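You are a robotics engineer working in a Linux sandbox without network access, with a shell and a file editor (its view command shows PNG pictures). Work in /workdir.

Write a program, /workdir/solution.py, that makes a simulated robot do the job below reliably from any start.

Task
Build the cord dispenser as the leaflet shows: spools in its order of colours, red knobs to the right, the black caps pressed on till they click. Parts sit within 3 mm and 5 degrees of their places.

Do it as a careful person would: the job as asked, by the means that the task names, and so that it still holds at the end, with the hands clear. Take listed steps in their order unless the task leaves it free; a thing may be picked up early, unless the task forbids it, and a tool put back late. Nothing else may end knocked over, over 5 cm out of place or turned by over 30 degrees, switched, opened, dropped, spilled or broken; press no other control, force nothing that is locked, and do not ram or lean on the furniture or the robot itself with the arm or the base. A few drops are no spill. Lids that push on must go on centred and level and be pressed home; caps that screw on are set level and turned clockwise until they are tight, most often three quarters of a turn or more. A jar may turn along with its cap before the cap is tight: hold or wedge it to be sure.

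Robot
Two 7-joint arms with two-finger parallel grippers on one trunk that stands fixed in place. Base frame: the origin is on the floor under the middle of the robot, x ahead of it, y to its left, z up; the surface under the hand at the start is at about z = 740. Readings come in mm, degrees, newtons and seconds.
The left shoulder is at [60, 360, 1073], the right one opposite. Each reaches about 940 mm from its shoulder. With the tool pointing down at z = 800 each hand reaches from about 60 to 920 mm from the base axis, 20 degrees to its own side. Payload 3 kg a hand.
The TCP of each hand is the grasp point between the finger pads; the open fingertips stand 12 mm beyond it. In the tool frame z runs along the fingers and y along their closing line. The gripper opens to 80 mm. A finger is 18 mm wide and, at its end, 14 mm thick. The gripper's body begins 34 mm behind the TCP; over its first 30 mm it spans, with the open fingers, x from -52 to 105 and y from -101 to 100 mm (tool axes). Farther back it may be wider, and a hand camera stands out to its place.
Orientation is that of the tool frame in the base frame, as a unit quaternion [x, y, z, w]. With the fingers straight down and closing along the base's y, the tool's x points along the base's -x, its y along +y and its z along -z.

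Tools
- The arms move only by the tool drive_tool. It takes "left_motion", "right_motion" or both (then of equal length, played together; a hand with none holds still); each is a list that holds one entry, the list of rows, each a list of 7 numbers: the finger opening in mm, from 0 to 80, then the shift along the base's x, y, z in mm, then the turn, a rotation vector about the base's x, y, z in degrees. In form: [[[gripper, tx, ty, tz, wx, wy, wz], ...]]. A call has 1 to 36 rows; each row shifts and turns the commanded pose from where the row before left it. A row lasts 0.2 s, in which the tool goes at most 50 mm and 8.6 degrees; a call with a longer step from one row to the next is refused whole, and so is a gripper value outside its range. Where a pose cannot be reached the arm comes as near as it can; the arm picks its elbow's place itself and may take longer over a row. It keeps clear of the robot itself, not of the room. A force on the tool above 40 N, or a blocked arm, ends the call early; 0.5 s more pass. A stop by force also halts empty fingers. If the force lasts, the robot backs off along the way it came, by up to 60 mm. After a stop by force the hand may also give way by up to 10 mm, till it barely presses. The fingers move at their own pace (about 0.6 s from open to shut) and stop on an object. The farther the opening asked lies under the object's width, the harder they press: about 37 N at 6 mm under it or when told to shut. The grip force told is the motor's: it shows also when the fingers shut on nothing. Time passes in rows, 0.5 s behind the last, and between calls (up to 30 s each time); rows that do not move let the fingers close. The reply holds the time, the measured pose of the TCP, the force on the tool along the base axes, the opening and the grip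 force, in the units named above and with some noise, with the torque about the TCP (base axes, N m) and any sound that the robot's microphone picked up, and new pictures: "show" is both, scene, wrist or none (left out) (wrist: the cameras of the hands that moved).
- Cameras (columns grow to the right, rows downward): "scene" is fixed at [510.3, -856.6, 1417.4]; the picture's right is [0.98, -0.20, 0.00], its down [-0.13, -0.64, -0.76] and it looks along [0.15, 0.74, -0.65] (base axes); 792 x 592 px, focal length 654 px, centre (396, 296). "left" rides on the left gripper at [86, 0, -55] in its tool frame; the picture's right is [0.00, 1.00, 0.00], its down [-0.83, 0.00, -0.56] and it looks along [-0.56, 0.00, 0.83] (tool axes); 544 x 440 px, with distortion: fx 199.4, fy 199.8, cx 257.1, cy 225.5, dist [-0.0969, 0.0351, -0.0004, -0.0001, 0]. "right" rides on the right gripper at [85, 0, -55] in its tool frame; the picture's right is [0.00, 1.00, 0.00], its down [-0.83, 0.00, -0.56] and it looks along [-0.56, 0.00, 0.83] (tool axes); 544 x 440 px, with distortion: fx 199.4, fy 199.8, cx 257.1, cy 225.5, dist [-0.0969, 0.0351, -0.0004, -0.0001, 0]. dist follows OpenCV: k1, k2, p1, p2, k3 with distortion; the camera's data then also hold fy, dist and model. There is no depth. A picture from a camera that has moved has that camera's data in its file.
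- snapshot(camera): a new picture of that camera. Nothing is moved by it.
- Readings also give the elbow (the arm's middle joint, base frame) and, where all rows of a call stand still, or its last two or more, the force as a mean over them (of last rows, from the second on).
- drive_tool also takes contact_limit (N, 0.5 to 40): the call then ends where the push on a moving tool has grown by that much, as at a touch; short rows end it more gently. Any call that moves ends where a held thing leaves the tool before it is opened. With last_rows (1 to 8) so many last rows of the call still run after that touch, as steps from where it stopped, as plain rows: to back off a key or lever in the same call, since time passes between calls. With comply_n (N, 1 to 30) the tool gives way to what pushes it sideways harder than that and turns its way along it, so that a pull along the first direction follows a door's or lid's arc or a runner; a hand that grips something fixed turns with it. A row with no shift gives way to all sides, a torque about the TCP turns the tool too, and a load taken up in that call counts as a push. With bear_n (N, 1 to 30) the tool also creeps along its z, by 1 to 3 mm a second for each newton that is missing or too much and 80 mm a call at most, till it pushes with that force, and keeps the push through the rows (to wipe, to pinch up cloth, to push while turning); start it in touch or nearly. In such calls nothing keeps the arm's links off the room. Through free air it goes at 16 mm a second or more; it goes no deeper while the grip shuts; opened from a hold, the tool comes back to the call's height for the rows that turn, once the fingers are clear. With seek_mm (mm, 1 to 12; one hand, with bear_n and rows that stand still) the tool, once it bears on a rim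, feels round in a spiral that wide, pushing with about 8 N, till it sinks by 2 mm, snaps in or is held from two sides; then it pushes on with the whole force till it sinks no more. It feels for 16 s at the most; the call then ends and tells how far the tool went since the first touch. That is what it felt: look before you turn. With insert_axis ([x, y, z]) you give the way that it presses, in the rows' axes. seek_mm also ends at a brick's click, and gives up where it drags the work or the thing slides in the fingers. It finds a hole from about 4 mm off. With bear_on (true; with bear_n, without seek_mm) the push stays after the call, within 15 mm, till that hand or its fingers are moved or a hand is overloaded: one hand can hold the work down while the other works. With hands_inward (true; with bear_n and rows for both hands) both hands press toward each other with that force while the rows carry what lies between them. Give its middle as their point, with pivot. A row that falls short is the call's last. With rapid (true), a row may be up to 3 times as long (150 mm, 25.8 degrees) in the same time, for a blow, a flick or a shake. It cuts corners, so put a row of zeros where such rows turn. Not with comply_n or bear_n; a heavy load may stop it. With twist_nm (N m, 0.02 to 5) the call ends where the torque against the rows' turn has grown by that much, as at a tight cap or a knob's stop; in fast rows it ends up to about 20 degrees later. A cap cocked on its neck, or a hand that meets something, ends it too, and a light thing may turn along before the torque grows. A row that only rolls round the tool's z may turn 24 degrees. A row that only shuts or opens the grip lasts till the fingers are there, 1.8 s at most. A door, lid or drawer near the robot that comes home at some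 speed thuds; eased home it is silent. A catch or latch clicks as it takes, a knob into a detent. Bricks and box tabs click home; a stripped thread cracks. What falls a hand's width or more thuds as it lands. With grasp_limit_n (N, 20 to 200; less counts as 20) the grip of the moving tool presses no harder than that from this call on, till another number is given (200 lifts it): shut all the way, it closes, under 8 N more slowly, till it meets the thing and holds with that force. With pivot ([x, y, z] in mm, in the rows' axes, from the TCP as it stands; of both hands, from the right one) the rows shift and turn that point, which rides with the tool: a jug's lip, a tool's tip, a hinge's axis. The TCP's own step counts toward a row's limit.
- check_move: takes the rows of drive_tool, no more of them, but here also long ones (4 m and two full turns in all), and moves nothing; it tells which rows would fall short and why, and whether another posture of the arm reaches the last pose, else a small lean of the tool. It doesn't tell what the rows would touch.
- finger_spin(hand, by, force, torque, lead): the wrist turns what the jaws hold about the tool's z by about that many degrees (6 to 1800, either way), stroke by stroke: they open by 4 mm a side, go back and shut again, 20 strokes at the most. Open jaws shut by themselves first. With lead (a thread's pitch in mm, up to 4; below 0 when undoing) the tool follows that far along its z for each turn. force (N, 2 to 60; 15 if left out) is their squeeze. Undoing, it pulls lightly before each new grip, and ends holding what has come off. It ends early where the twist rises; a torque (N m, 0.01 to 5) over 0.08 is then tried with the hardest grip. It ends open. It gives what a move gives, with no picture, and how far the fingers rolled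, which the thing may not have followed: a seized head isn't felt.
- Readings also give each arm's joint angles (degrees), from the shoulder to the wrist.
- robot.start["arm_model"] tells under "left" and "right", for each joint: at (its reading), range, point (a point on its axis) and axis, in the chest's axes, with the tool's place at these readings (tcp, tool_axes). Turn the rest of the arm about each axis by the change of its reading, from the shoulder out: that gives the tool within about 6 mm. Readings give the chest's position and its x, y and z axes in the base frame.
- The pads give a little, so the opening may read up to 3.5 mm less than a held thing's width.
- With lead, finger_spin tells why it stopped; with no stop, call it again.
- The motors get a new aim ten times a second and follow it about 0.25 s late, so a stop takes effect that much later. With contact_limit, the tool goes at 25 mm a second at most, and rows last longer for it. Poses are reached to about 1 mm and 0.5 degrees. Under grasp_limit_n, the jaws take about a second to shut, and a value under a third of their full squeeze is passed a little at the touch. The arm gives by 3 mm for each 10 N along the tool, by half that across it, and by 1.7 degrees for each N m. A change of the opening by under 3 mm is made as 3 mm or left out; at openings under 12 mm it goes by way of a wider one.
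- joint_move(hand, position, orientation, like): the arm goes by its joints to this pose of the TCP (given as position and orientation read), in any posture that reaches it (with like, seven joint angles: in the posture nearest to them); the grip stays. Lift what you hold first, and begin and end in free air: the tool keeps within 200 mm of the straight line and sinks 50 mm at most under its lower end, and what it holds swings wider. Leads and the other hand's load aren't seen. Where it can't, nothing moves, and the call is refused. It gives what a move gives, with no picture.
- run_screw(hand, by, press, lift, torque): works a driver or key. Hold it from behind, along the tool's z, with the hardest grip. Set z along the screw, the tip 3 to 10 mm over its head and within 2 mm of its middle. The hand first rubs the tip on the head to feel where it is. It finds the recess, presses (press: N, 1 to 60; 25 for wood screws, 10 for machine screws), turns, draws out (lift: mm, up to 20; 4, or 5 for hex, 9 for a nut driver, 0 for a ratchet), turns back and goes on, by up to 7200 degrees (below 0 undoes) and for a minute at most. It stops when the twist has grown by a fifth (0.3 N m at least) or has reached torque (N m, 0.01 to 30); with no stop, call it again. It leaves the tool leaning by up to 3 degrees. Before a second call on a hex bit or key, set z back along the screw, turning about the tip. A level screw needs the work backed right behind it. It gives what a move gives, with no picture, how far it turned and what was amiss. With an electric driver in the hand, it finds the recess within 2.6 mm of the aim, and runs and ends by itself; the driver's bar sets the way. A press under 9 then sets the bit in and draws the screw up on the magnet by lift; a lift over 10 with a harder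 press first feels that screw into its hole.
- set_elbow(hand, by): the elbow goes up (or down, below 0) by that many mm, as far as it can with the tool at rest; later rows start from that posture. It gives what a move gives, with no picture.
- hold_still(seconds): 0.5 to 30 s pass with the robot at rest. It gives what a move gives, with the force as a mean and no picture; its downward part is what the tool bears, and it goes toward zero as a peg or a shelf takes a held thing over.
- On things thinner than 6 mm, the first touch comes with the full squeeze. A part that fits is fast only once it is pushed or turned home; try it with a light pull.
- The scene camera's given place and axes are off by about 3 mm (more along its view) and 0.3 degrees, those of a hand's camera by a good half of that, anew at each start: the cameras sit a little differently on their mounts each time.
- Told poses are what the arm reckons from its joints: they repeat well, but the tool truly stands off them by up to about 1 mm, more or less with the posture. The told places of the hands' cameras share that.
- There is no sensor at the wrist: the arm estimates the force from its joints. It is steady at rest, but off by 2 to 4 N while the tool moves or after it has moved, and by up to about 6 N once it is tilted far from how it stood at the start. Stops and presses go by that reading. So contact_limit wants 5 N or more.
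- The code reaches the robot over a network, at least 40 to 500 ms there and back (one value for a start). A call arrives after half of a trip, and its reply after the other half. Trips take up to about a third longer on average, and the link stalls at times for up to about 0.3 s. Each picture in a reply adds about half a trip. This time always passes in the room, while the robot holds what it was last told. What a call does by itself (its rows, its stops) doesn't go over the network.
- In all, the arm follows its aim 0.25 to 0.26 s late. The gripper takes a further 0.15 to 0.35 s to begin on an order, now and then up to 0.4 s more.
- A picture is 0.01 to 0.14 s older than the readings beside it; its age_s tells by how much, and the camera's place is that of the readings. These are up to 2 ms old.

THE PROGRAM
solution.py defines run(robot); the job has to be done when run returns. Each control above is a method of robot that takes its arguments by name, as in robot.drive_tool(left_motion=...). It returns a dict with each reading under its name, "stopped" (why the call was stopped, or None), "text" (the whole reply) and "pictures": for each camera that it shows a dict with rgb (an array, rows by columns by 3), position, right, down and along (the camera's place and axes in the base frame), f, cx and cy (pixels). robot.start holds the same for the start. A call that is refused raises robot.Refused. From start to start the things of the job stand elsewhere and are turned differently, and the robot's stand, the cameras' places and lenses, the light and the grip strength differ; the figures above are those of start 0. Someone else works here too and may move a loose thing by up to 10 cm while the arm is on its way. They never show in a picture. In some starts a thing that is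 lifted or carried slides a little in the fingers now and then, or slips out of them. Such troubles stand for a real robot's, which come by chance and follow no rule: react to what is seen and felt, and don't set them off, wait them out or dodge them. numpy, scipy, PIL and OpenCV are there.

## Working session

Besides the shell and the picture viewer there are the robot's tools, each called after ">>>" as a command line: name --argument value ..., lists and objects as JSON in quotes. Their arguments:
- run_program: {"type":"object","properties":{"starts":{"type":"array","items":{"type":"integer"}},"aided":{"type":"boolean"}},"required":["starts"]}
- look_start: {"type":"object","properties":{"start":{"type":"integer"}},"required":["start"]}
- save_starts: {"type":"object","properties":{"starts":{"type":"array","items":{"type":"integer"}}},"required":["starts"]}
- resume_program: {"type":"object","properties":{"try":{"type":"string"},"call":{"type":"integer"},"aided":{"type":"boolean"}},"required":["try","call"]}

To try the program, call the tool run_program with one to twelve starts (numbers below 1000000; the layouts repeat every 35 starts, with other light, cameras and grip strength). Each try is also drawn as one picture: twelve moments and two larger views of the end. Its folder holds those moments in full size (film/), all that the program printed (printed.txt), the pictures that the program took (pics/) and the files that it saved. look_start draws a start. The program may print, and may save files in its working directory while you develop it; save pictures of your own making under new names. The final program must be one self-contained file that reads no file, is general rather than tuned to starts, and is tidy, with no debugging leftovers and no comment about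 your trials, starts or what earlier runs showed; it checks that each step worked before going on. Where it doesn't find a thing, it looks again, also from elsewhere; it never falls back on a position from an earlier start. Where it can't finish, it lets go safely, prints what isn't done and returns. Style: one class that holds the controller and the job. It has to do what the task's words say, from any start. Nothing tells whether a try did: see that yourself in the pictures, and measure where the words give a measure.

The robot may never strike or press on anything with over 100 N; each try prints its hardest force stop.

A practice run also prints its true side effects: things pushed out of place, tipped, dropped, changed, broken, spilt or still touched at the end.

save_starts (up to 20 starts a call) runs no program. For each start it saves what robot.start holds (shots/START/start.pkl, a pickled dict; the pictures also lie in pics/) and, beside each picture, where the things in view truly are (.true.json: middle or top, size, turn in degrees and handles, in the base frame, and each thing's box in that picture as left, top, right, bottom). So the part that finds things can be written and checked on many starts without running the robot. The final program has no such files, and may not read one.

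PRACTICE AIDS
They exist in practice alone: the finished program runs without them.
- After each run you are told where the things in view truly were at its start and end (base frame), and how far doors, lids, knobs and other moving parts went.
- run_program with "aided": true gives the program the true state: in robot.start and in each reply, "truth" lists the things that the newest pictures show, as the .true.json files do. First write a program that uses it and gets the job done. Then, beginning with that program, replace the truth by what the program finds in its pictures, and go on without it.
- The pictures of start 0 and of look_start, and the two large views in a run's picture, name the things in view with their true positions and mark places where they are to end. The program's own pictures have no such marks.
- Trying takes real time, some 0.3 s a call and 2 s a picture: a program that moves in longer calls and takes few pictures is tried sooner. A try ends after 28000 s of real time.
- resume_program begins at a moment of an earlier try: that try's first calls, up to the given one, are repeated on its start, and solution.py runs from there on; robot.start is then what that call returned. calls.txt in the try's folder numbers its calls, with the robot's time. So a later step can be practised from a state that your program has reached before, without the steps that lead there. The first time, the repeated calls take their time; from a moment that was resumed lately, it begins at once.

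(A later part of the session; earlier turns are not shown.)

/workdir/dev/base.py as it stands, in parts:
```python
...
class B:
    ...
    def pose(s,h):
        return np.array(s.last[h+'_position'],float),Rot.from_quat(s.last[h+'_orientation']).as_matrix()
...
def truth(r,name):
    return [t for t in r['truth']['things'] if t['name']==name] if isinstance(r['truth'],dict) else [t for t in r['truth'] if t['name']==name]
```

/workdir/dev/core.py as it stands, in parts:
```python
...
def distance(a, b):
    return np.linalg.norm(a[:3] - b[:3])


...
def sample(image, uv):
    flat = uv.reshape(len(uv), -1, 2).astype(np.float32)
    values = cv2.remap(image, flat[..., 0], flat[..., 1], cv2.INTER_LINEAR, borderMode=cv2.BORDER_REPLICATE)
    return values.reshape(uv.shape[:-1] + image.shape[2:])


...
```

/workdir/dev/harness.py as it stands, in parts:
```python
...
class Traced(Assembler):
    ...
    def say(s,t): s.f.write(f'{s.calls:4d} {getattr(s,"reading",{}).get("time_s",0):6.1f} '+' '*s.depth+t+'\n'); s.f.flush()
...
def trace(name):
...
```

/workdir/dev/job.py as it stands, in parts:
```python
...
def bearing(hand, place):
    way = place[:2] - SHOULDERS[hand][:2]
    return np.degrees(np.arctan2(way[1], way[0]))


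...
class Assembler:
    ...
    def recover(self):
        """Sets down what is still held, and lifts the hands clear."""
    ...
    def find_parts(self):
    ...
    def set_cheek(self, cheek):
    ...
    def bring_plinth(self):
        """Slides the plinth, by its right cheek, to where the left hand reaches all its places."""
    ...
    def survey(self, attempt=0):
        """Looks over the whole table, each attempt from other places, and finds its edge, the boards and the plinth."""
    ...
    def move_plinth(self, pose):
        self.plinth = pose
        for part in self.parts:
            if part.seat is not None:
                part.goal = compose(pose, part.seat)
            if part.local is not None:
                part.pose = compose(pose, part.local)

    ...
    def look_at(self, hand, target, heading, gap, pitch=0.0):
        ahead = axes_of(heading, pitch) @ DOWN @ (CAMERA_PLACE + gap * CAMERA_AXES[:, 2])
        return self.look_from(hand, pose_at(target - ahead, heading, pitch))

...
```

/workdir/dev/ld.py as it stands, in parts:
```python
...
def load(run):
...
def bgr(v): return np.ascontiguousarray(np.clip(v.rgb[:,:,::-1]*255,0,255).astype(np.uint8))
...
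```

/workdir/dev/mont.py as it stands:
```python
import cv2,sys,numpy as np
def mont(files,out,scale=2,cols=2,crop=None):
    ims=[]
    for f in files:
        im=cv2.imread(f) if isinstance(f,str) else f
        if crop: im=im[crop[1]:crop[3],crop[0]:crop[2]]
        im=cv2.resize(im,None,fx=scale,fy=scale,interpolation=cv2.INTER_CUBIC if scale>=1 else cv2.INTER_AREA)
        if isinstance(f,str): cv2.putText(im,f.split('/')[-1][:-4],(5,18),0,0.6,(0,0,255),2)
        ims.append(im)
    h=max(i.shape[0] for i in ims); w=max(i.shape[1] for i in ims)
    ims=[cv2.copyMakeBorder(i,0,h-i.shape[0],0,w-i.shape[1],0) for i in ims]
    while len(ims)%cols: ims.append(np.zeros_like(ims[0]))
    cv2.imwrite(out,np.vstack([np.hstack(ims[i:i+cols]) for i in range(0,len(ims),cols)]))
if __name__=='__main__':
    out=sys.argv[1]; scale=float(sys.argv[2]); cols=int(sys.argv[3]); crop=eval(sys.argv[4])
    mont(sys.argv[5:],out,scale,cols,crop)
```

```bash
cd /workdir; cp solution.py w/fallback1.py; cat > solution.py <<'E'
import sys,random
sys.path.insert(0,'/workdir/dev')
import harness
from harness import *
class T(Traced):
    def build(s):
        s.find_parts()
        def drop(c,share):
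            s.drops={c.name:share}
            try: s.set_cheek(c)
            except Setback: s.recover()
            s.last='near'; s.look_at('right',c.pose[:3],bearing('right',c.pose),200)
            s.survey(0); c.lost=True
            t=min(s.truth['dispenser cheek'],key=lambda t:distance(np.array(t['centre']),c.pose)); s.say(f'LANDED {c.name} {share:.2f} from {c.pose[:3]} {t}')
            print(c.name[4],f'{share:.2f}',t['centre'],t['yaw'],t['tilt'],t['foot_top_z'])
            p=np.array(t['centre']); s.last='close'
            for turn in (0,70): s.look_at('right',p,bearing('right',p)+turn,170)
        if random.random()<0.4:
            s.set_cheek(s.cheeks[0]); s.bring_plinth(); drop(s.cheeks[1],random.uniform(0.05,0.95))
        else:
            drop(s.cheeks[0],random.uniform(0.05,0.95)); s.cheeks[1].seat=s.cheeks[0].seat; s.move_plinth(s.plinth); drop(s.cheeks[1],random.uniform(0.05,0.7))
    def verdict(s): return ''
def run(robot): random.seed(int(robot.start['pictures']['left']['rgb'].sum())); harness.run(robot,T)
E
```

```text
(no output)
```

>>> run_program --starts '[16,17,18,19,20,21,22,24]' --aided true

```text
start 16: the program ran to its end; ended at 153 s after 43 calls; force stops 0; side effects: none; picture: runs/035_start16/film.png
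truly, at the start (base frame, mm): dispenser plinth middle [773.0, -61.0, 757.0], turned -97.0 degrees; dispenser cheek middle [833.0, -350.0, 781.0], turned -125.0 degrees; dispenser cheek middle [787.0, -415.0, 781.0], turned -125.0 degrees; cherry cord spool middle [817.0, 130.0, 765.0], turned 0.0 degrees; tangerine cord spool middle [755.0, 210.0, 765.0], turned 0.0 degrees; canary cord spool middle [879.0, 130.0, 765.0], turned 0.0 degrees; fern cord spool middle [755.0, 130.0, 765.0], turned 0.0 degrees; cobalt cord spool middle [879.0, 210.0, 765.0], turned 0.0 degrees; iris cord spool middle [817.0, 210.0, 765.0], turned 0.0 degrees; spool rod middle [687.0, -297.0, 767.0], turned 145.0 degrees; spool rod middle [732.0, -328.0, 767.0], turned 145.0 degrees; rod cap middle [694.0, 210.0, 761.0], turned 180.0 degrees; rod cap middle [694.0, 130.0, 761.0], turned 180.0 degrees; rod board middle [765.0, -351.0, 753.0], turned -125.0 degrees; spool pack middle [672.0, 519.0, 759.0], turned -86.0 degrees; spool pack middle [672.0, 425.0, 759.0], turned -95.0 degrees
truly, at the end (base frame, mm): dispenser plinth middle [773.0, -61.0, 757.0], turned -97.0 degrees; dispenser cheek middle [809.0, -190.0, 744.0], turned 82.0 degrees; dispenser cheek middle [789.0, -415.0, 781.0], turned -125.0 degrees; cherry cord spool middle [817.0, 130.0, 765.0], turned 0.0 degrees; tangerine cord spool middle [755.0, 210.0, 765.0], turned 0.0 degrees; canary cord spool middle [879.0, 130.0, 765.0], turned 0.0 degrees; fern cord spool middle [755.0, 130.0, 765.0], turned 0.0 degrees; cobalt cord spool middle [879.0, 210.0, 765.0], turned 0.0 degrees; iris cord spool middle [817.0, 210.0, 765.0], turned 0.0 degrees; spool rod middle [687.0, -296.0, 767.0], turned 145.0 degrees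; spool rod middle [732.0, -328.0, 767.0], turned 145.0 degrees; rod cap middle [694.0, 210.0, 761.0], turned 180.0 degrees; rod cap middle [694.0, 130.0, 761.0], turned 180.0 degrees; rod board middle [766.0, -350.0, 753.0], turned -125.0 degrees; spool board middle [790.0, 170.0, 749.0], turned -90.0 degrees; spool pack middle [672.0, 425.0, 759.0], turned -95.0 degrees
r 0.76 [788.0, -415.0, 781.0] -125.0 0 [751.0, 812.0]
l 0.06 [789.0, -415.0, 781.0] -125.0 0 [751.0, 812.0]
 ['15:the right cheek was dropped', '35:the left cheek was dropped'] cpu 21

start 17: the program ran to its end; ended at 121 s after 43 calls; force stops 0; side effects: none; picture: runs/035_start17/film.png
truly, at the start (base frame, mm): dispenser plinth middle [711.0, -98.0, 757.0], turned -77.0 degrees; dispenser cheek middle [775.0, -307.0, 781.0], turned -81.0 degrees; dispenser cheek middle [788.0, -386.0, 781.0], turned -81.0 degrees; cherry cord spool middle [765.0, 125.0, 765.0], turned -3.0 degrees; tangerine cord spool middle [707.0, 208.0, 765.0], turned -3.0 degrees; canary cord spool middle [827.0, 122.0, 765.0], turned -3.0 degrees; fern cord spool middle [703.0, 128.0, 765.0], turned -3.0 degrees; cobalt cord spool middle [831.0, 202.0, 765.0], turned -3.0 degrees; iris cord spool middle [769.0, 205.0, 765.0], turned -3.0 degrees; spool rod middle [633.0, -370.0, 767.0], turned -171.0 degrees; spool rod middle [687.0, -362.0, 767.0], turned -171.0 degrees; rod cap middle [647.0, 211.0, 761.0], turned 177.0 degrees; rod cap middle [643.0, 131.0, 761.0], turned 177.0 degrees; spool board middle [741.0, 167.0, 749.0], turned -93.0 degrees; rod board middle [727.0, -354.0, 753.0], turned -81.0 degrees; spool pack middle [622.0, 425.0, 759.0], turned -95.0 degrees
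truly, at the end (base frame, mm): dispenser plinth middle [711.0, -98.0, 757.0], turned -77.0 degrees; dispenser cheek middle [759.0, -243.0, 756.0], turned 99.0 degrees; dispenser cheek middle [743.0, -221.0, 756.0], turned 99.0 degrees; cherry cord spool middle [765.0, 125.0, 765.0], turned -3.0 degrees; tangerine cord spool middle [707.0, 208.0, 765.0], turned -3.0 degrees; canary cord spool middle [827.0, 122.0, 765.0], turned -3.0 degrees; fern cord spool middle [703.0, 128.0, 765.0], turned -3.0 degrees; cobalt cord spool middle [831.0, 202.0, 765.0], turned -3.0 degrees; iris cord spool middle [769.0, 205.0, 765.0], turned -3.0 degrees; spool rod middle [633.0, -370.0, 767.0], turned -171.0 degrees; spool rod middle [687.0, -362.0, 767.0], turned -171.0 degrees; rod cap middle [647.0, 211.0, 761.0], turned 177.0 degrees; rod cap middle [643.0, 131.0, 761.0], turned 177.0 degrees; rod board middle [727.0, -354.0, 753.0], turned -81.0 degrees; spool board middle [741.0, 167.0, 749.0], turned -93.0 degrees; leaflet middle [1016.0, -71.0, 873.0], turned -93.0 degrees
r 0.36 [766.0, -284.0, 781.0] -80.0 0 [751.0, 812.0]
l 0.69 [759.0, -243.0, 756.0] 99.0 112 [740.0, 771.0]
 ['15:the right cheek was dropped', '35:the left cheek was dropped'] cpu 21

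start 18: the program ran to its end; ended at 141 s after 49 calls; force stops 0; side effects: none; picture: runs/035_start18/film.png
truly, at the start (base frame, mm): dispenser plinth middle [725.0, -110.0, 757.0], turned -96.0 degrees; dispenser cheek middle [791.0, -354.0, 781.0], turned -89.0 degrees; dispenser cheek middle [792.0, -434.0, 781.0], turned -89.0 degrees; cherry cord spool middle [767.0, 80.0, 765.0], turned 0.0 degrees; tangerine cord spool middle [705.0, 160.0, 765.0], turned 0.0 degrees; canary cord spool middle [829.0, 80.0, 765.0], turned 0.0 degrees; fern cord spool middle [705.0, 80.0, 765.0], turned 0.0 degrees; cobalt cord spool middle [829.0, 160.0, 765.0], turned 0.0 degrees; iris cord spool middle [767.0, 160.0, 765.0], turned 0.0 degrees; spool rod middle [641.0, -396.0, 767.0], turned -179.0 degrees; spool rod middle [696.0, -396.0, 767.0], turned -179.0 degrees; rod cap middle [644.0, 160.0, 761.0], turned 180.0 degrees; rod cap middle [644.0, 80.0, 761.0], turned 180.0 degrees; spool board middle [740.0, 120.0, 749.0], turned -90.0 degrees; spool pack middle [622.0, 375.0, 759.0], turned -95.0 degrees; spool pack middle [710.0, 375.0, 759.0], turned -84.0 degrees
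truly, at the end (base frame, mm): dispenser plinth middle [649.0, -70.0, 757.0], turned -91.0 degrees; dispenser cheek middle [648.0, -145.0, 782.0], turned -91.0 degrees; dispenser cheek middle [760.0, -329.0, 787.0], turned -89.0 degrees; cherry cord spool middle [767.0, 80.0, 765.0], turned 0.0 degrees; tangerine cord spool middle [705.0, 160.0, 765.0], turned 0.0 degrees; canary cord spool middle [829.0, 80.0, 765.0], turned 0.0 degrees; fern cord spool middle [705.0, 80.0, 765.0], turned 0.0 degrees; cobalt cord spool middle [829.0, 160.0, 765.0], turned 0.0 degrees; iris cord spool middle [767.0, 160.0, 765.0], turned 0.0 degrees; spool rod middle [641.0, -396.0, 767.0], turned -179.0 degrees; spool rod middle [696.0, -396.0, 767.0], turned -179.0 degrees; rod cap middle [644.0, 160.0, 761.0], turned 180.0 degrees; rod cap middle [644.0, 80.0, 761.0], turned 180.0 degrees; rod board middle [736.0, -394.0, 753.0], turned -89.0 degrees; spool board middle [740.0, 120.0, 749.0], turned -90.0 degrees; leaflet middle [999.0, -124.0, 873.0], turned -85.0 degrees
l 0.31 [760.0, -329.0, 787.0] -89.0 7 [751.0, 824.0]
 ['41:the left cheek was dropped'] cpu 18

start 19: the program ran to its end; ended at 144 s after 50 calls; force stops 0; side effects: none; picture: runs/035_start19/film.png
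truly, at the start (base frame, mm): dispenser plinth middle [712.0, -228.0, 757.0], turned -118.0 degrees; dispenser cheek middle [789.0, -462.0, 781.0], turned -88.0 degrees; dispenser cheek middle [792.0, -542.0, 781.0], turned -88.0 degrees; cherry cord spool middle [767.0, -20.0, 765.0], turned 0.0 degrees; tangerine cord spool middle [705.0, 60.0, 765.0], turned 0.0 degrees; canary cord spool middle [829.0, -20.0, 765.0], turned 0.0 degrees; fern cord spool middle [705.0, -20.0, 765.0], turned 0.0 degrees; cobalt cord spool middle [829.0, 60.0, 765.0], turned 0.0 degrees; iris cord spool middle [767.0, 60.0, 765.0], turned 0.0 degrees; spool rod middle [640.0, -508.0, 767.0], turned -178.0 degrees; spool rod middle [695.0, -506.0, 767.0], turned -178.0 degrees; rod cap middle [644.0, 60.0, 761.0], turned 180.0 degrees; rod cap middle [644.0, -20.0, 761.0], turned 180.0 degrees; spool pack middle [622.0, 369.0, 759.0], turned -86.0 degrees; spool pack middle [710.0, 369.0, 759.0], turned -92.0 degrees; spool pack middle [622.0, 275.0, 759.0], turned -95.0 degrees
truly, at the end (base frame, mm): dispenser plinth middle [613.0, -167.0, 757.0], turned -91.0 degrees; dispenser cheek middle [611.0, -241.0, 782.0], turned -91.0 degrees; dispenser cheek middle [651.0, -189.0, 805.0], turned -89.0 degrees; cherry cord spool middle [767.0, -20.0, 765.0], turned 0.0 degrees; tangerine cord spool middle [705.0, 60.0, 765.0], turned 0.0 degrees; canary cord spool middle [829.0, -20.0, 765.0], turned 0.0 degrees; fern cord spool middle [705.0, -20.0, 765.0], turned 0.0 degrees; cobalt cord spool middle [829.0, 60.0, 765.0], turned 0.0 degrees; iris cord spool middle [767.0, 60.0, 765.0], turned 0.0 degrees; rod cap middle [644.0, 60.0, 761.0], turned 180.0 degrees; rod cap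 middle [644.0, -20.0, 761.0], turned 180.0 degrees; spool board middle [740.0, 20.0, 749.0], turned -90.0 degrees; spool pack middle [710.0, 275.0, 759.0], turned -84.0 degrees; spool pack middle [622.0, 275.0, 759.0], turned -95.0 degrees; clasp tin middle [798.0, 275.0, 756.0], turned -90.0 degrees; mat middle [710.0, 322.0, 742.0], turned -90.0 degrees
l 0.84 [611.0, -241.0, 782.0] -91.0 0 [752.0, 813.0]
 ['42:the left cheek was dropped'] cpu 17

start 20: the program ran to its end; ended at 130 s after 44 calls; force stops 0; side effects: none; picture: runs/035_start20/film.png
truly, at the start (base frame, mm): dispenser plinth middle [772.0, -98.0, 757.0], turned -68.0 degrees; dispenser cheek middle [824.0, -313.0, 781.0], turned -79.0 degrees; dispenser cheek middle [840.0, -391.0, 781.0], turned -79.0 degrees; cherry cord spool middle [817.0, 130.0, 765.0], turned 0.0 degrees; tangerine cord spool middle [755.0, 210.0, 765.0], turned 0.0 degrees; canary cord spool middle [879.0, 130.0, 765.0], turned 0.0 degrees; fern cord spool middle [755.0, 130.0, 765.0], turned 0.0 degrees; cobalt cord spool middle [879.0, 210.0, 765.0], turned 0.0 degrees; iris cord spool middle [817.0, 210.0, 765.0], turned 0.0 degrees; spool rod middle [685.0, -383.0, 767.0], turned -169.0 degrees; spool rod middle [739.0, -372.0, 767.0], turned -169.0 degrees; rod cap middle [694.0, 210.0, 761.0], turned 180.0 degrees; rod cap middle [694.0, 130.0, 761.0], turned 180.0 degrees; spool pack middle [672.0, 425.0, 759.0], turned -95.0 degrees; spool board middle [790.0, 170.0, 749.0], turned -90.0 degrees; spool pack middle [760.0, 425.0, 759.0], turned -84.0 degrees
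truly, at the end (base frame, mm): dispenser plinth middle [772.0, -98.0, 757.0], turned -68.0 degrees; dispenser cheek middle [810.0, -238.0, 770.0], turned -73.0 degrees; dispenser cheek middle [819.0, -285.0, 765.0], turned 101.0 degrees; cherry cord spool middle [817.0, 130.0, 765.0], turned 0.0 degrees; tangerine cord spool middle [755.0, 210.0, 765.0], turned 0.0 degrees; canary cord spool middle [879.0, 130.0, 765.0], turned 0.0 degrees; fern cord spool middle [755.0, 130.0, 765.0], turned 0.0 degrees; cobalt cord spool middle [879.0, 210.0, 765.0], turned 0.0 degrees; iris cord spool middle [817.0, 210.0, 765.0], turned 0.0 degrees; spool rod middle [685.0, -383.0, 767.0], turned -169.0 degrees; spool rod middle [739.0, -372.0, 767.0], turned -169.0 degrees; rod cap middle [694.0, 210.0, 761.0], turned 180.0 degrees; rod cap middle [694.0, 130.0, 761.0], turned 180.0 degrees; rod board middle [778.0, -363.0, 753.0], turned -79.0 degrees; spool board middle [790.0, 170.0, 749.0], turned -90.0 degrees; leaflet middle [1073.0, -95.0, 873.0], turned -90.0 degrees
r 0.70 [840.0, -391.0, 781.0] -79.0 0 [751.0, 812.0]
l 0.55 [819.0, -285.0, 765.0] 101.0 108 [751.0, 778.0]
 ['16:the right cheek was dropped', '36:the left cheek was dropped'] cpu 21

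start 21: the program ran to its end; ended at 139 s after 47 calls; force stops 0; side effects: none; picture: runs/035_start21/film.png
truly, at the start (base frame, mm): dispenser plinth middle [704.0, -133.0, 757.0], turned -121.0 degrees; dispenser cheek middle [788.0, -355.0, 781.0], turned -92.0 degrees; dispenser cheek middle [785.0, -435.0, 781.0], turned -92.0 degrees; cherry cord spool middle [767.0, 80.0, 765.0], turned 0.0 degrees; tangerine cord spool middle [705.0, 160.0, 765.0], turned 0.0 degrees; canary cord spool middle [829.0, 80.0, 765.0], turned 0.0 degrees; fern cord spool middle [705.0, 80.0, 765.0], turned 0.0 degrees; cobalt cord spool middle [829.0, 160.0, 765.0], turned 0.0 degrees; iris cord spool middle [767.0, 160.0, 765.0], turned 0.0 degrees; spool rod middle [636.0, -392.0, 767.0], turned 178.0 degrees; spool rod middle [691.0, -393.0, 767.0], turned 178.0 degrees; rod cap middle [644.0, 160.0, 761.0], turned 180.0 degrees; rod cap middle [644.0, 80.0, 761.0], turned 180.0 degrees; spool pack middle [622.0, 375.0, 759.0], turned -95.0 degrees; spool pack middle [710.0, 375.0, 759.0], turned -84.0 degrees; spool board middle [740.0, 120.0, 749.0], turned -90.0 degrees
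truly, at the end (base frame, mm): dispenser plinth middle [644.0, -81.0, 757.0], turned -92.0 degrees; dispenser cheek middle [641.0, -156.0, 782.0], turned -92.0 degrees; dispenser cheek middle [739.0, -252.0, 744.0], turned 90.0 degrees; cherry cord spool middle [767.0, 80.0, 765.0], turned 0.0 degrees; tangerine cord spool middle [705.0, 160.0, 765.0], turned 0.0 degrees; canary cord spool middle [829.0, 80.0, 765.0], turned 0.0 degrees; fern cord spool middle [705.0, 80.0, 765.0], turned 0.0 degrees; cobalt cord spool middle [829.0, 160.0, 765.0], turned 0.0 degrees; iris cord spool middle [767.0, 160.0, 765.0], turned 0.0 degrees; spool rod middle [636.0, -392.0, 767.0], turned 178.0 degrees; spool rod middle [691.0, -393.0, 767.0], turned 178.0 degrees; rod cap middle [644.0, 160.0, 761.0], turned 180.0 degrees; rod cap middle [644.0, 80.0, 761.0], turned 180.0 degrees; rod board middle [732.0, -394.0, 753.0], turned -92.0 degrees; spool board middle [740.0, 120.0, 749.0], turned -90.0 degrees; leaflet middle [1004.0, -126.0, 873.0], turned -93.0 degrees
l 0.37 [739.0, -252.0, 744.0] 90.0 90 [740.0, 749.0]
 ['39:the left cheek was dropped'] cpu 17

start 22: the program ran to its end; ended at 139 s after 42 calls; force stops 0; side effects: none; picture: runs/035_start22/film.png
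truly, at the start (base frame, mm): dispenser plinth middle [771.0, -67.0, 757.0], turned -71.0 degrees; dispenser cheek middle [845.0, -319.0, 781.0], turned -93.0 degrees; dispenser cheek middle [841.0, -399.0, 781.0], turned -93.0 degrees; cherry cord spool middle [817.0, 130.0, 765.0], turned 0.0 degrees; tangerine cord spool middle [755.0, 210.0, 765.0], turned 0.0 degrees; canary cord spool middle [879.0, 130.0, 765.0], turned 0.0 degrees; fern cord spool middle [755.0, 130.0, 765.0], turned 0.0 degrees; cobalt cord spool middle [879.0, 210.0, 765.0], turned 0.0 degrees; iris cord spool middle [817.0, 210.0, 765.0], turned 0.0 degrees; spool rod middle [692.0, -352.0, 767.0], turned 177.0 degrees; spool rod middle [747.0, -355.0, 767.0], turned 177.0 degrees; rod cap middle [694.0, 210.0, 761.0], turned 180.0 degrees; rod cap middle [694.0, 130.0, 761.0], turned 180.0 degrees; rod board middle [788.0, -356.0, 753.0], turned -93.0 degrees; spool board middle [790.0, 170.0, 749.0], turned -90.0 degrees; calculator middle [400.0, -580.0, 810.0], turned 174.0 degrees
truly, at the end (base frame, mm): dispenser plinth middle [771.0, -67.0, 757.0], turned -71.0 degrees; dispenser cheek middle [822.0, -238.0, 753.0], turned -84.0 degrees; dispenser cheek middle [799.0, -210.0, 753.0], turned 96.0 degrees; cherry cord spool middle [817.0, 130.0, 765.0], turned 0.0 degrees; tangerine cord spool middle [755.0, 210.0, 765.0], turned 0.0 degrees; canary cord spool middle [879.0, 130.0, 765.0], turned 0.0 degrees; fern cord spool middle [755.0, 130.0, 765.0], turned 0.0 degrees; cobalt cord spool middle [879.0, 210.0, 765.0], turned 0.0 degrees; iris cord spool middle [817.0, 210.0, 765.0], turned 0.0 degrees; spool rod middle [693.0, -352.0, 767.0], turned 177.0 degrees; spool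 rod middle [747.0, -355.0, 767.0], turned 177.0 degrees; rod cap middle [694.0, 210.0, 761.0], turned 180.0 degrees; rod cap middle [694.0, 130.0, 761.0], turned 180.0 degrees; rod board middle [788.0, -356.0, 753.0], turned -93.0 degrees; spool board middle [790.0, 170.0, 749.0], turned -90.0 degrees; leaflet middle [1063.0, -121.0, 873.0], turned -91.0 degrees
r 0.79 [827.0, -248.0, 754.0] -93.0 77 [740.0, 769.0]
l 0.65 [822.0, -238.0, 753.0] -84.0 73 [740.0, 767.0]
 ['15:the right cheek was dropped', '34:the left cheek was dropped'] cpu 25

start 24: the program ran to its end; ended at 135 s after 46 calls; force stops 0; side effects: none; picture: runs/035_start24/film.png
truly, at the start (base frame, mm): dispenser plinth middle [703.0, -127.0, 757.0], turned -112.0 degrees; dispenser cheek middle [778.0, -373.0, 781.0], turned -87.0 degrees; dispenser cheek middle [782.0, -453.0, 781.0], turned -87.0 degrees; cherry cord spool middle [767.0, 80.0, 765.0], turned 0.0 degrees; tangerine cord spool middle [705.0, 160.0, 765.0], turned 0.0 degrees; canary cord spool middle [829.0, 80.0, 765.0], turned 0.0 degrees; fern cord spool middle [705.0, 80.0, 765.0], turned 0.0 degrees; cobalt cord spool middle [829.0, 160.0, 765.0], turned 0.0 degrees; iris cord spool middle [767.0, 160.0, 765.0], turned 0.0 degrees; spool rod middle [630.0, -421.0, 767.0], turned -177.0 degrees; spool rod middle [684.0, -419.0, 767.0], turned -177.0 degrees; rod cap middle [644.0, 160.0, 761.0], turned 180.0 degrees; rod cap middle [644.0, 80.0, 761.0], turned 180.0 degrees; spool board middle [740.0, 120.0, 749.0], turned -90.0 degrees; spool pack middle [622.0, 375.0, 759.0], turned -95.0 degrees; spool pack middle [710.0, 375.0, 759.0], turned -84.0 degrees
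truly, at the end (base frame, mm): dispenser plinth middle [644.0, -81.0, 757.0], turned -92.0 degrees; dispenser cheek middle [642.0, -156.0, 782.0], turned -91.0 degrees; dispenser cheek middle [724.0, -260.0, 744.0], turned 98.0 degrees; cherry cord spool middle [767.0, 80.0, 765.0], turned 0.0 degrees; tangerine cord spool middle [705.0, 160.0, 765.0], turned 0.0 degrees; canary cord spool middle [829.0, 80.0, 765.0], turned 0.0 degrees; fern cord spool middle [705.0, 80.0, 765.0], turned 0.0 degrees; cobalt cord spool middle [829.0, 160.0, 765.0], turned 0.0 degrees; iris cord spool middle [767.0, 160.0, 765.0], turned 0.0 degrees; spool rod middle [630.0, -421.0, 767.0], turned -177.0 degrees; spool rod middle [684.0, -419.0, 767.0], turned -177.0 degrees; rod cap middle [644.0, 160.0, 761.0], turned 180.0 degrees; rod cap middle [644.0, 80.0, 761.0], turned 180.0 degrees; rod board middle [725.0, -416.0, 753.0], turned -87.0 degrees; spool board middle [740.0, 120.0, 749.0], turned -90.0 degrees; spool pack middle [710.0, 375.0, 759.0], turned -84.0 degrees
l 0.58 [724.0, -260.0, 744.0] 98.0 90 [740.0, 749.0]
 ['38:the left cheek was dropped'] cpu 17
```

```bash
cd /workdir; cat > w/q.py <<'E'
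import sys; sys.path.insert(0,'/workdir/dev')
from ld import *
ims=[]
for s in (16,17,18,19,20,21,22,24):
    d=load(f'035_start{s}')
    near=[e for e in d if e['tag']=='near']
    im=bgr(near[-1]['v'])[:330,60:460].copy(); cv2.putText(im,str(s),(5,20),0,0.7,(0,0,255),2); ims.append(im)
    print(s,[(t['centre'],t['yaw'],t['tilt']) for t in near[-1]['truth'] if 'cheek' in t['name']])
cv2.imwrite('/workdir/w/a.png',np.vstack([np.hstack(ims[:4]),np.hstack(ims[4:])]))
E
python3 w/q.py
```

```text
16 [([809.0, -190.0, 744.0], 82.0, 90), ([789.0, -415.0, 781.0], -125.0, 0)]
17 [([759.0, -243.0, 756.0], 99.0, 112), ([743.0, -221.0, 756.0], 99.0, 112)]
18 [([648.0, -145.0, 782.0], -91.0, 0), ([760.0, -329.0, 787.0], -89.0, 7)]
19 [([611.0, -241.0, 782.0], -91.0, 0), ([651.0, -189.0, 805.0], -89.0, 0)]
20 [([810.0, -238.0, 770.0], -73.0, 0), ([819.0, -285.0, 765.0], 101.0, 108)]
21 [([641.0, -156.0, 782.0], -92.0, 0), ([739.0, -252.0, 744.0], 90.0, 90)]
22 [([822.0, -238.0, 753.0], -84.0, 73), ([799.0, -210.0, 753.0], 96.0, 107)]
24 [([642.0, -156.0, 782.0], -91.0, 0), ([724.0, -260.0, 744.0], 98.0, 90)]
```

View /workdir/w/a.png

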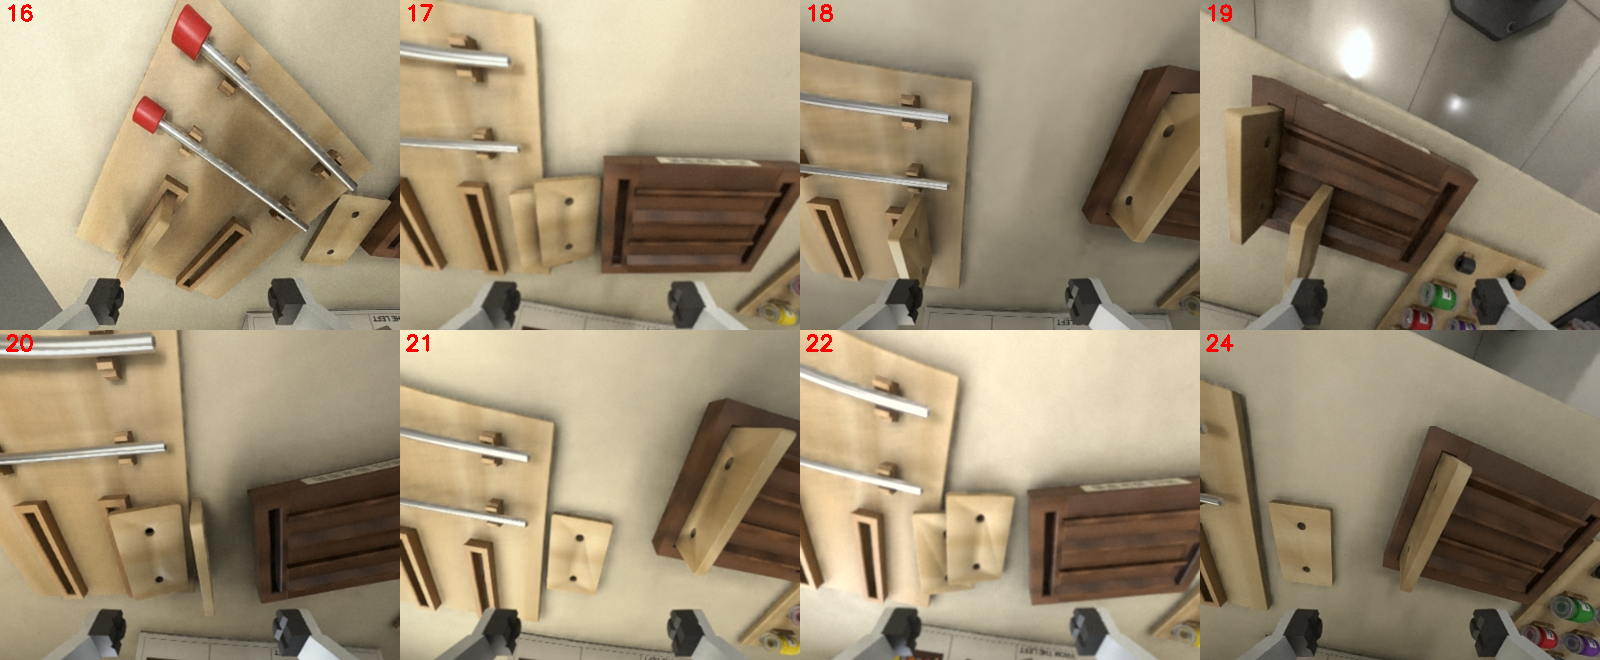

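```bash
cd /workdir; cat > w/droprun.py <<'E'
import sys,random
sys.path.insert(0,'/workdir/dev')
import harness
from harness import *
class T(Traced):
    patience=16
    def build(s):
        parts=random.sample(list(s.spools.values()),3)+[random.choice(s.rods),random.choice(s.caps)]
        s.drops={p.name:random.uniform(0.1,0.95) for p in parts}
        super().build()
def run(robot): random.seed(int(robot.start['pictures']['left']['rgb'].sum())); harness.run(robot,T)
E
cp w/droprun.py solution.py; sed -i 's/print(v\[:300\],s.events\[:6\],f.cpu {time.process_time():.0f}.)/print(v[:200],len(s.events))/' dev/harness.py
```

```text
(no output)
```

>>> run_program --starts '[25,26,27,28,29,30]' --aided true

```text
start 25: the program ran to its end; ended at 1027 s after 338 calls; force stops 0; side effects: none; picture: runs/036_start25/film.png
truly, at the start (base frame, mm): dispenser plinth middle [721.0, -255.0, 757.0], turned -73.0 degrees; dispenser cheek middle [780.0, -466.0, 781.0], turned -83.0 degrees; dispenser cheek middle [790.0, -545.0, 781.0], turned -83.0 degrees; cherry cord spool middle [767.0, -20.0, 765.0], turned 0.0 degrees; tangerine cord spool middle [705.0, 60.0, 765.0], turned 0.0 degrees; canary cord spool middle [829.0, -20.0, 765.0], turned 0.0 degrees; fern cord spool middle [705.0, -20.0, 765.0], turned 0.0 degrees; cobalt cord spool middle [829.0, 60.0, 765.0], turned 0.0 degrees; iris cord spool middle [767.0, 60.0, 765.0], turned 0.0 degrees; spool rod middle [636.0, -525.0, 767.0], turned -173.0 degrees; spool rod middle [690.0, -518.0, 767.0], turned -173.0 degrees; rod cap middle [644.0, 60.0, 761.0], turned 180.0 degrees; rod cap middle [644.0, -20.0, 761.0], turned 180.0 degrees; spool pack middle [622.0, 369.0, 759.0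], turned -86.0 degrees; rod board middle [730.0, -512.0, 753.0], turned -83.0 degrees; spool pack middle [710.0, 369.0, 759.0], turned -92.0 degrees
truly, at the end (base frame, mm): dispenser plinth middle [612.0, -175.0, 757.0], turned -91.0 degrees; dispenser cheek middle [611.0, -250.0, 782.0], turned -91.0 degrees; dispenser cheek middle [613.0, -100.0, 782.0], turned -91.0 degrees; cherry cord spool middle [767.0, -20.0, 765.0], turned 0.0 degrees; tangerine cord spool middle [705.0, 60.0, 765.0], turned 0.0 degrees; canary cord spool middle [829.0, -20.0, 765.0], turned 0.0 degrees; fern cord spool middle [641.0, -129.0, 782.0], turned 179.0 degrees; cobalt cord spool middle [1125.0, 106.0, 755.0], turned -151.0 degrees; iris cord spool middle [640.0, -221.0, 782.0], turned -1.0 degrees; spool rod middle [636.0, -519.0, 767.0], turned -172.0 degrees; spool rod middle [690.0, -506.0, 767.0], turned -173.0 degrees; rod cap middle [646.0, 60.0, 761.0], turned 0.0 degrees; rod cap middle [646.0, -18.0, 761.0], turned 0.0 degrees; spool pack middle [622.0, 369.0, 759.0], turned -86.0 degrees; spool pack middle [622.0, 275.0, 759.0], turned -95.0 degrees; spool pack middle [710.0, 369.0, 759.0], turned -92.0 degrees
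Could not lay the back row of spools: the blue spool is not to be found. Not done: lay the back row of spools; lay the front row of spools; thread the first rod; thread the second rod; press on the first cap; press on the second cap; centre the first rod; centre the second rod; check the cheeks and the spools.
worst 561.4 far 8  11

start 26: the program ran to its end; ended at 1275 s after 537 calls; force stops 1, the hardest at 48 N; side effects: none; picture: runs/036_start26/film.png
truly, at the start (base frame, mm): dispenser plinth middle [769.0, -106.0, 757.0], turned -56.0 degrees; dispenser cheek middle [845.0, -330.0, 781.0], turned -90.0 degrees; dispenser cheek middle [845.0, -410.0, 781.0], turned -90.0 degrees; cherry cord spool middle [817.0, 130.0, 765.0], turned 0.0 degrees; tangerine cord spool middle [755.0, 210.0, 765.0], turned 0.0 degrees; canary cord spool middle [879.0, 130.0, 765.0], turned 0.0 degrees; fern cord spool middle [755.0, 130.0, 765.0], turned 0.0 degrees; cobalt cord spool middle [879.0, 210.0, 765.0], turned 0.0 degrees; iris cord spool middle [817.0, 210.0, 765.0], turned 0.0 degrees; spool rod middle [694.0, -371.0, 767.0], turned -180.0 degrees; spool rod middle [749.0, -371.0, 767.0], turned -180.0 degrees; rod cap middle [694.0, 210.0, 761.0], turned 180.0 degrees; rod cap middle [694.0, 130.0, 761.0], turned 180.0 degrees; spool pack middle [672.0, 425.0, 759.0], turned -95.0 degrees; spool board middle [790.0, 170.0, 749.0], turned -90.0 degrees; spool pack middle [760.0, 425.0, 759.0], turned -84.0 degrees
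truly, at the end (base frame, mm): dispenser plinth middle [677.0, -24.0, 757.0], turned -89.0 degrees; dispenser cheek middle [677.0, -99.0, 782.0], turned -89.0 degrees; dispenser cheek middle [675.0, 51.0, 782.0], turned -89.0 degrees; cherry cord spool middle [648.0, 20.0, 783.0], turned 1.0 degrees; tangerine cord spool middle [648.0, -26.0, 783.0], turned 1.0 degrees; canary cord spool middle [649.0, -71.0, 782.0], turned 1.0 degrees; fern cord spool middle [704.0, 22.0, 783.0], turned 1.0 degrees; cobalt cord spool middle [704.0, -25.0, 783.0], turned 1.0 degrees; iris cord spool middle [705.0, -70.0, 782.0], turned -179.0 degrees; spool rod middle [648.0, -29.0, 782.0], turned -179.0 degrees; spool rod middle [704.0, -28.0, 782.0], turned -179.0 degrees; rod cap middle [647.0, 64.0, 782.0], turned -179.0 degrees; rod cap middle [703.0, 65.0, 782.0], turned -179.0 degrees; calculator middle [400.0, -580.0, 810.0], turned 174.0 degrees; rubber stamp middle [430.0, -700.0, 839.0], turned -172.0 degrees; spool pack middle [672.0, 425.0, 759.0], turned -95.0 degrees
The cord dispenser is built.
worst 2.0 far 0  8

start 27: the program ran to its end; ended at 501 s after 157 calls; force stops 0; side effects: none; picture: runs/036_start27/film.png
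truly, at the start (base frame, mm): dispenser plinth middle [736.0, -99.0, 757.0], turned -74.0 degrees; dispenser cheek middle [789.0, -324.0, 781.0], turned -91.0 degrees; dispenser cheek middle [788.0, -404.0, 781.0], turned -91.0 degrees; cherry cord spool middle [767.0, 130.0, 765.0], turned 0.0 degrees; tangerine cord spool middle [705.0, 210.0, 765.0], turned 0.0 degrees; canary cord spool middle [829.0, 130.0, 765.0], turned 0.0 degrees; fern cord spool middle [705.0, 130.0, 765.0], turned 0.0 degrees; cobalt cord spool middle [829.0, 210.0, 765.0], turned 0.0 degrees; iris cord spool middle [767.0, 210.0, 765.0], turned 0.0 degrees; spool rod middle [638.0, -363.0, 767.0], turned 179.0 degrees; spool rod middle [693.0, -364.0, 767.0], turned 179.0 degrees; rod cap middle [644.0, 210.0, 761.0], turned 180.0 degrees; rod cap middle [644.0, 130.0, 761.0], turned 180.0 degrees; spool board middle [740.0, 170.0, 749.0], turned -90.0 degrees; rod board middle [734.0, -363.0, 753.0], turned -91.0 degrees; spool pack middle [710.0, 425.0, 759.0], turned -84.0 degrees
truly, at the end (base frame, mm): dispenser plinth middle [677.0, -34.0, 757.0], turned -90.0 degrees; dispenser cheek middle [676.0, -109.0, 782.0], turned -90.0 degrees; dispenser cheek middle [678.0, 40.0, 782.0], turned -90.0 degrees; cherry cord spool middle [767.0, 129.0, 765.0], turned 1.0 degrees; tangerine cord spool middle [705.0, 210.0, 765.0], turned 0.0 degrees; canary cord spool middle [830.0, 97.0, 765.0], turned 5.0 degrees; fern cord spool middle [705.0, 11.0, 783.0], turned 0.0 degrees; cobalt cord spool middle [790.0, 163.0, 765.0], turned -140.0 degrees; iris cord spool middle [705.0, -81.0, 782.0], turned 0.0 degrees; spool rod middle [638.0, -363.0, 767.0], turned 179.0 degrees; spool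 rod middle [693.0, -364.0, 767.0], turned 179.0 degrees; rod cap middle [646.0, 210.0, 761.0], turned 0.0 degrees; rod cap middle [646.0, 130.0, 761.0], turned 0.0 degrees; spool pack middle [622.0, 425.0, 759.0], turned -95.0 degrees; calculator middle [350.0, -580.0, 810.0], turned 174.0 degrees; spool pack middle [622.0, 519.0, 759.0], turned -86.0 degrees
Could not lay the back row of spools: no way to grip the blue spool. Not done: lay the back row of spools; lay the front row of spools; thread the first rod; thread the second rod; press on the first cap; press on the second cap; centre the first rod; centre the second rod; check the cheeks and the spools.
worst 326.8 far 8  8

start 28: the program ran to its end; ended at 554 s after 166 calls; force stops 0; side effects: none; picture: runs/036_start28/film.png
truly, at the start (base frame, mm): dispenser plinth middle [779.0, -106.0, 757.0], turned -79.0 degrees; dispenser cheek middle [822.0, -313.0, 781.0], turned -83.0 degrees; dispenser cheek middle [832.0, -392.0, 781.0], turned -83.0 degrees; cherry cord spool middle [817.0, 130.0, 765.0], turned 0.0 degrees; tangerine cord spool middle [755.0, 210.0, 765.0], turned 0.0 degrees; canary cord spool middle [879.0, 130.0, 765.0], turned 0.0 degrees; fern cord spool middle [755.0, 130.0, 765.0], turned 0.0 degrees; cobalt cord spool middle [879.0, 210.0, 765.0], turned 0.0 degrees; iris cord spool middle [817.0, 210.0, 765.0], turned 0.0 degrees; spool rod middle [678.0, -373.0, 767.0], turned -173.0 degrees; spool rod middle [732.0, -366.0, 767.0], turned -173.0 degrees; rod cap middle [694.0, 210.0, 761.0], turned 180.0 degrees; rod cap middle [694.0, 130.0, 761.0], turned 180.0 degrees; spool pack middle [672.0, 425.0, 759.0], turned -95.0 degrees; rod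 board middle [772.0, -359.0, 753.0], turned -83.0 degrees; spool board middle [790.0, 170.0, 749.0], turned -90.0 degrees
truly, at the end (base frame, mm): dispenser plinth middle [670.0, -41.0, 757.0], turned -91.0 degrees; dispenser cheek middle [668.0, -116.0, 782.0], turned -91.0 degrees; dispenser cheek middle [671.0, 33.0, 782.0], turned -91.0 degrees; cherry cord spool middle [817.0, 130.0, 765.0], turned 0.0 degrees; tangerine cord spool middle [755.0, 210.0, 765.0], turned 0.0 degrees; canary cord spool middle [879.0, 130.0, 765.0], turned 0.0 degrees; fern cord spool middle [759.0, 32.0, 755.0], turned 34.0 degrees; cobalt cord spool middle [879.0, 210.0, 765.0], turned 0.0 degrees; iris cord spool middle [697.0, -88.0, 782.0], turned -1.0 degrees; spool rod middle [678.0, -373.0, 767.0], turned -173.0 degrees; spool rod middle [732.0, -366.0, 767.0], turned -173.0 degrees; rod cap middle [695.0, 210.0, 761.0], turned 180.0 degrees; rod cap middle [695.0, 130.0, 761.0], turned 180.0 degrees; calculator middle [400.0, -580.0, 810.0], turned 174.0 degrees; rubber stamp middle [430.0, -700.0, 839.0], turned -172.0 degrees; spool pack middle [672.0, 425.0, 759.0], turned -95.0 degrees
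Could not lay the back row of spools: no way to grip the green spool. Not done: lay the back row of spools; lay the front row of spools; thread the first rod; thread the second rod; press on the first cap; press on the second cap; centre the first rod; centre the second rod; check the cheeks and the spools.
worst 331.0 far 9  8

start 29: the program ran to its end; ended at 604 s after 196 calls; force stops 0; side effects: none; picture: runs/036_start29/film.png
truly, at the start (base frame, mm): dispenser plinth middle [742.0, -123.0, 757.0], turned -78.0 degrees; dispenser cheek middle [787.0, -369.0, 781.0], turned -94.0 degrees; dispenser cheek middle [782.0, -448.0, 781.0], turned -94.0 degrees; cherry cord spool middle [767.0, 80.0, 765.0], turned 0.0 degrees; tangerine cord spool middle [705.0, 160.0, 765.0], turned 0.0 degrees; canary cord spool middle [829.0, 80.0, 765.0], turned 0.0 degrees; fern cord spool middle [705.0, 80.0, 765.0], turned 0.0 degrees; cobalt cord spool middle [829.0, 160.0, 765.0], turned 0.0 degrees; iris cord spool middle [767.0, 160.0, 765.0], turned 0.0 degrees; spool rod middle [634.0, -400.0, 767.0], turned 176.0 degrees; spool rod middle [689.0, -403.0, 767.0], turned 176.0 degrees; rod cap middle [644.0, 160.0, 761.0], turned 180.0 degrees; rod cap middle [644.0, 80.0, 761.0], turned 180.0 degrees; spool board middle [740.0, 120.0, 749.0], turned -90.0 degrees; spool pack middle [710.0, 375.0, 759.0], turned -84.0 degrees; spool pack middle [622.0, 375.0, 759.0], turned -95.0 degrees
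truly, at the end (base frame, mm): dispenser plinth middle [645.0, -71.0, 757.0], turned -90.0 degrees; dispenser cheek middle [645.0, -145.0, 782.0], turned -90.0 degrees; dispenser cheek middle [646.0, 4.0, 782.0], turned -90.0 degrees; cherry cord spool middle [666.0, 62.0, 765.0], turned -27.0 degrees; tangerine cord spool middle [703.0, 160.0, 766.0], turned 180.0 degrees; canary cord spool middle [827.0, 80.0, 766.0], turned 180.0 degrees; fern cord spool middle [674.0, -25.0, 782.0], turned 0.0 degrees; cobalt cord spool middle [673.0, -71.0, 782.0], turned 180.0 degrees; iris cord spool middle [673.0, -118.0, 782.0], turned -2.0 degrees; spool rod middle [634.0, -400.0, 767.0], turned 176.0 degrees; spool rod middle [689.0, -404.0, 767.0], turned 176.0 degrees; rod cap middle [644.0, 160.0, 761.0], turned 180.0 degrees; rod cap middle [644.0, 80.0, 761.0], turned 180.0 degrees; spool pack middle [622.0, 469.0, 759.0], turned -86.0 degrees; spool pack middle [622.0, 375.0, 759.0], turned -95.0 degrees; calculator middle [350.0, -630.0, 810.0], turned 174.0 degrees
Could not lay the front row of spools: no way to grip the red spool. Not done: lay the front row of spools; thread the first rod; thread the second rod; press on the first cap; press on the second cap; centre the first rod; centre the second rod; check the cheeks and the spools.
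worst 327.9 far 7  9

start 30: the program ran to its end; ended at 413 s after 126 calls; force stops 0; side effects: none; picture: runs/036_start30/film.png
truly, at the start (base frame, mm): dispenser plinth middle [728.0, -118.0, 757.0], turned -62.0 degrees; dispenser cheek middle [786.0, -385.0, 781.0], turned -107.0 degrees; dispenser cheek middle [763.0, -462.0, 781.0], turned -107.0 degrees; cherry cord spool middle [767.0, 80.0, 765.0], turned 0.0 degrees; tangerine cord spool middle [705.0, 160.0, 765.0], turned 0.0 degrees; canary cord spool middle [829.0, 80.0, 765.0], turned 0.0 degrees; fern cord spool middle [705.0, 80.0, 765.0], turned 0.0 degrees; cobalt cord spool middle [829.0, 160.0, 765.0], turned 0.0 degrees; iris cord spool middle [767.0, 160.0, 765.0], turned 0.0 degrees; spool rod middle [630.0, -381.0, 767.0], turned 163.0 degrees; spool rod middle [683.0, -397.0, 767.0], turned 163.0 degrees; rod cap middle [644.0, 160.0, 761.0], turned 180.0 degrees; rod cap middle [644.0, 80.0, 761.0], turned 180.0 degrees; spool pack middle [622.0, 375.0, 759.0], turned -95.0 degrees; spool board middle [740.0, 120.0, 749.0], turned -90.0 degrees; spool pack middle [710.0, 375.0, 759.0], turned -84.0 degrees
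truly, at the end (base frame, mm): dispenser plinth middle [646.0, -71.0, 757.0], turned -90.0 degrees; dispenser cheek middle [645.0, -145.0, 782.0], turned -90.0 degrees; dispenser cheek middle [647.0, 4.0, 782.0], turned -90.0 degrees; cherry cord spool middle [767.0, 80.0, 765.0], turned 0.0 degrees; tangerine cord spool middle [705.0, 160.0, 765.0], turned 0.0 degrees; canary cord spool middle [829.0, 80.0, 765.0], turned 0.0 degrees; fern cord spool middle [742.0, 114.0, 765.0], turned 157.0 degrees; cobalt cord spool middle [829.0, 160.0, 765.0], turned 0.0 degrees; iris cord spool middle [767.0, 160.0, 765.0], turned 0.0 degrees; spool rod middle [630.0, -381.0, 767.0], turned 163.0 degrees; spool rod middle [683.0, -397.0, 767.0], turned 163.0 degrees; rod cap middle [644.0, 160.0, 761.0], turned 180.0 degrees; rod cap middle [644.0, 80.0, 761.0], turned 180.0 degrees; spool pack middle [622.0, 469.0, 759.0], turned -86.0 degrees; spool pack middle [622.0, 375.0, 759.0], turned -95.0 degrees; calculator middle [350.0, -630.0, 810.0], turned 174.0 degrees
Could not lay the back row of spools: no way to grip the green spool. Not done: lay the back row of spools; lay the front row of spools; thread the first rod; thread the second rod; press on the first cap; press on the second cap; centre the first rod; centre the second rod; check the cheeks and the spools.
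worst 309.7 far 10  8
```

```bash
cd /workdir; cat > w/ev.sh <<'E'
#!/bin/bash
# ev.sh RUNPREFIX : setbacks and verdicts
for f in /workdir/runs/$1*/trace.txt; do echo "$(basename $(dirname $f)): $(grep SETBACK $f | sed 's/^ *\([0-9]*\) .*SETBACK \(the \)\?/\1:/' | cut -c1-55 | tr '\n' '|') $(grep VERDICT $f | sed 's/.*VERDICT//; s/|.*//' | cut -c1-120)"; done
E
chmod +x w/ev.sh; w/ev.sh 036
```

```text
036_start25: 20:cheek does not stand in its slot|41:cheek does not stand in its slot|63:cheek does not stand in its slot|121:green spool was dropped|205:purple spool was dropped|257:blue spool was dropped|271:blue spool is not to be found|286:blue spool is not to be found|301:blue spool is not to be found|316:blue spool is not to be found|331:blue spool is not to be found|  worst 561.4 far 8  
036_start26: 60:green spool was dropped|108:purple spool was dropped|190:red spool was dropped|294:second rod was dropped|340:rod does not go through|357:left hand does not reach its place|419:first cap was dropped|496:cap has not clicked|  worst 2.0 far 0  
036_start27: 59:green spool was dropped|101:blue spool was dropped|121:no way to grip the blue spool|127:no way to grip the blue spool|133:no way to grip the blue spool|139:no way to grip the blue spool|145:no way to grip the blue spool|151:no way to grip the blue spool|  worst 326.8 far 8  
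036_start28: 81:green spool was dropped|100:no way to grip the green spool|130:no way to grip the green spool|136:no way to grip the green spool|142:no way to grip the green spool|148:no way to grip the green spool|154:no way to grip the green spool|160:no way to grip the green spool|  worst 331.0 far 9  
036_start29: 94:blue spool was dropped|147:red spool was dropped|154:no way to grip the red spool|160:no way to grip the red spool|166:no way to grip the red spool|172:no way to grip the red spool|178:no way to grip the red spool|184:no way to grip the red spool|190:no way to grip the red spool|  worst 327.9 far 7  
036_start30: 57:green spool was dropped|84:no way to grip the green spool|90:no way to grip the green spool|96:no way to grip the green spool|102:no way to grip the green spool|108:no way to grip the green spool|114:no way to grip the green spool|120:no way to grip the green spool|  worst 309.7 far 10  
```

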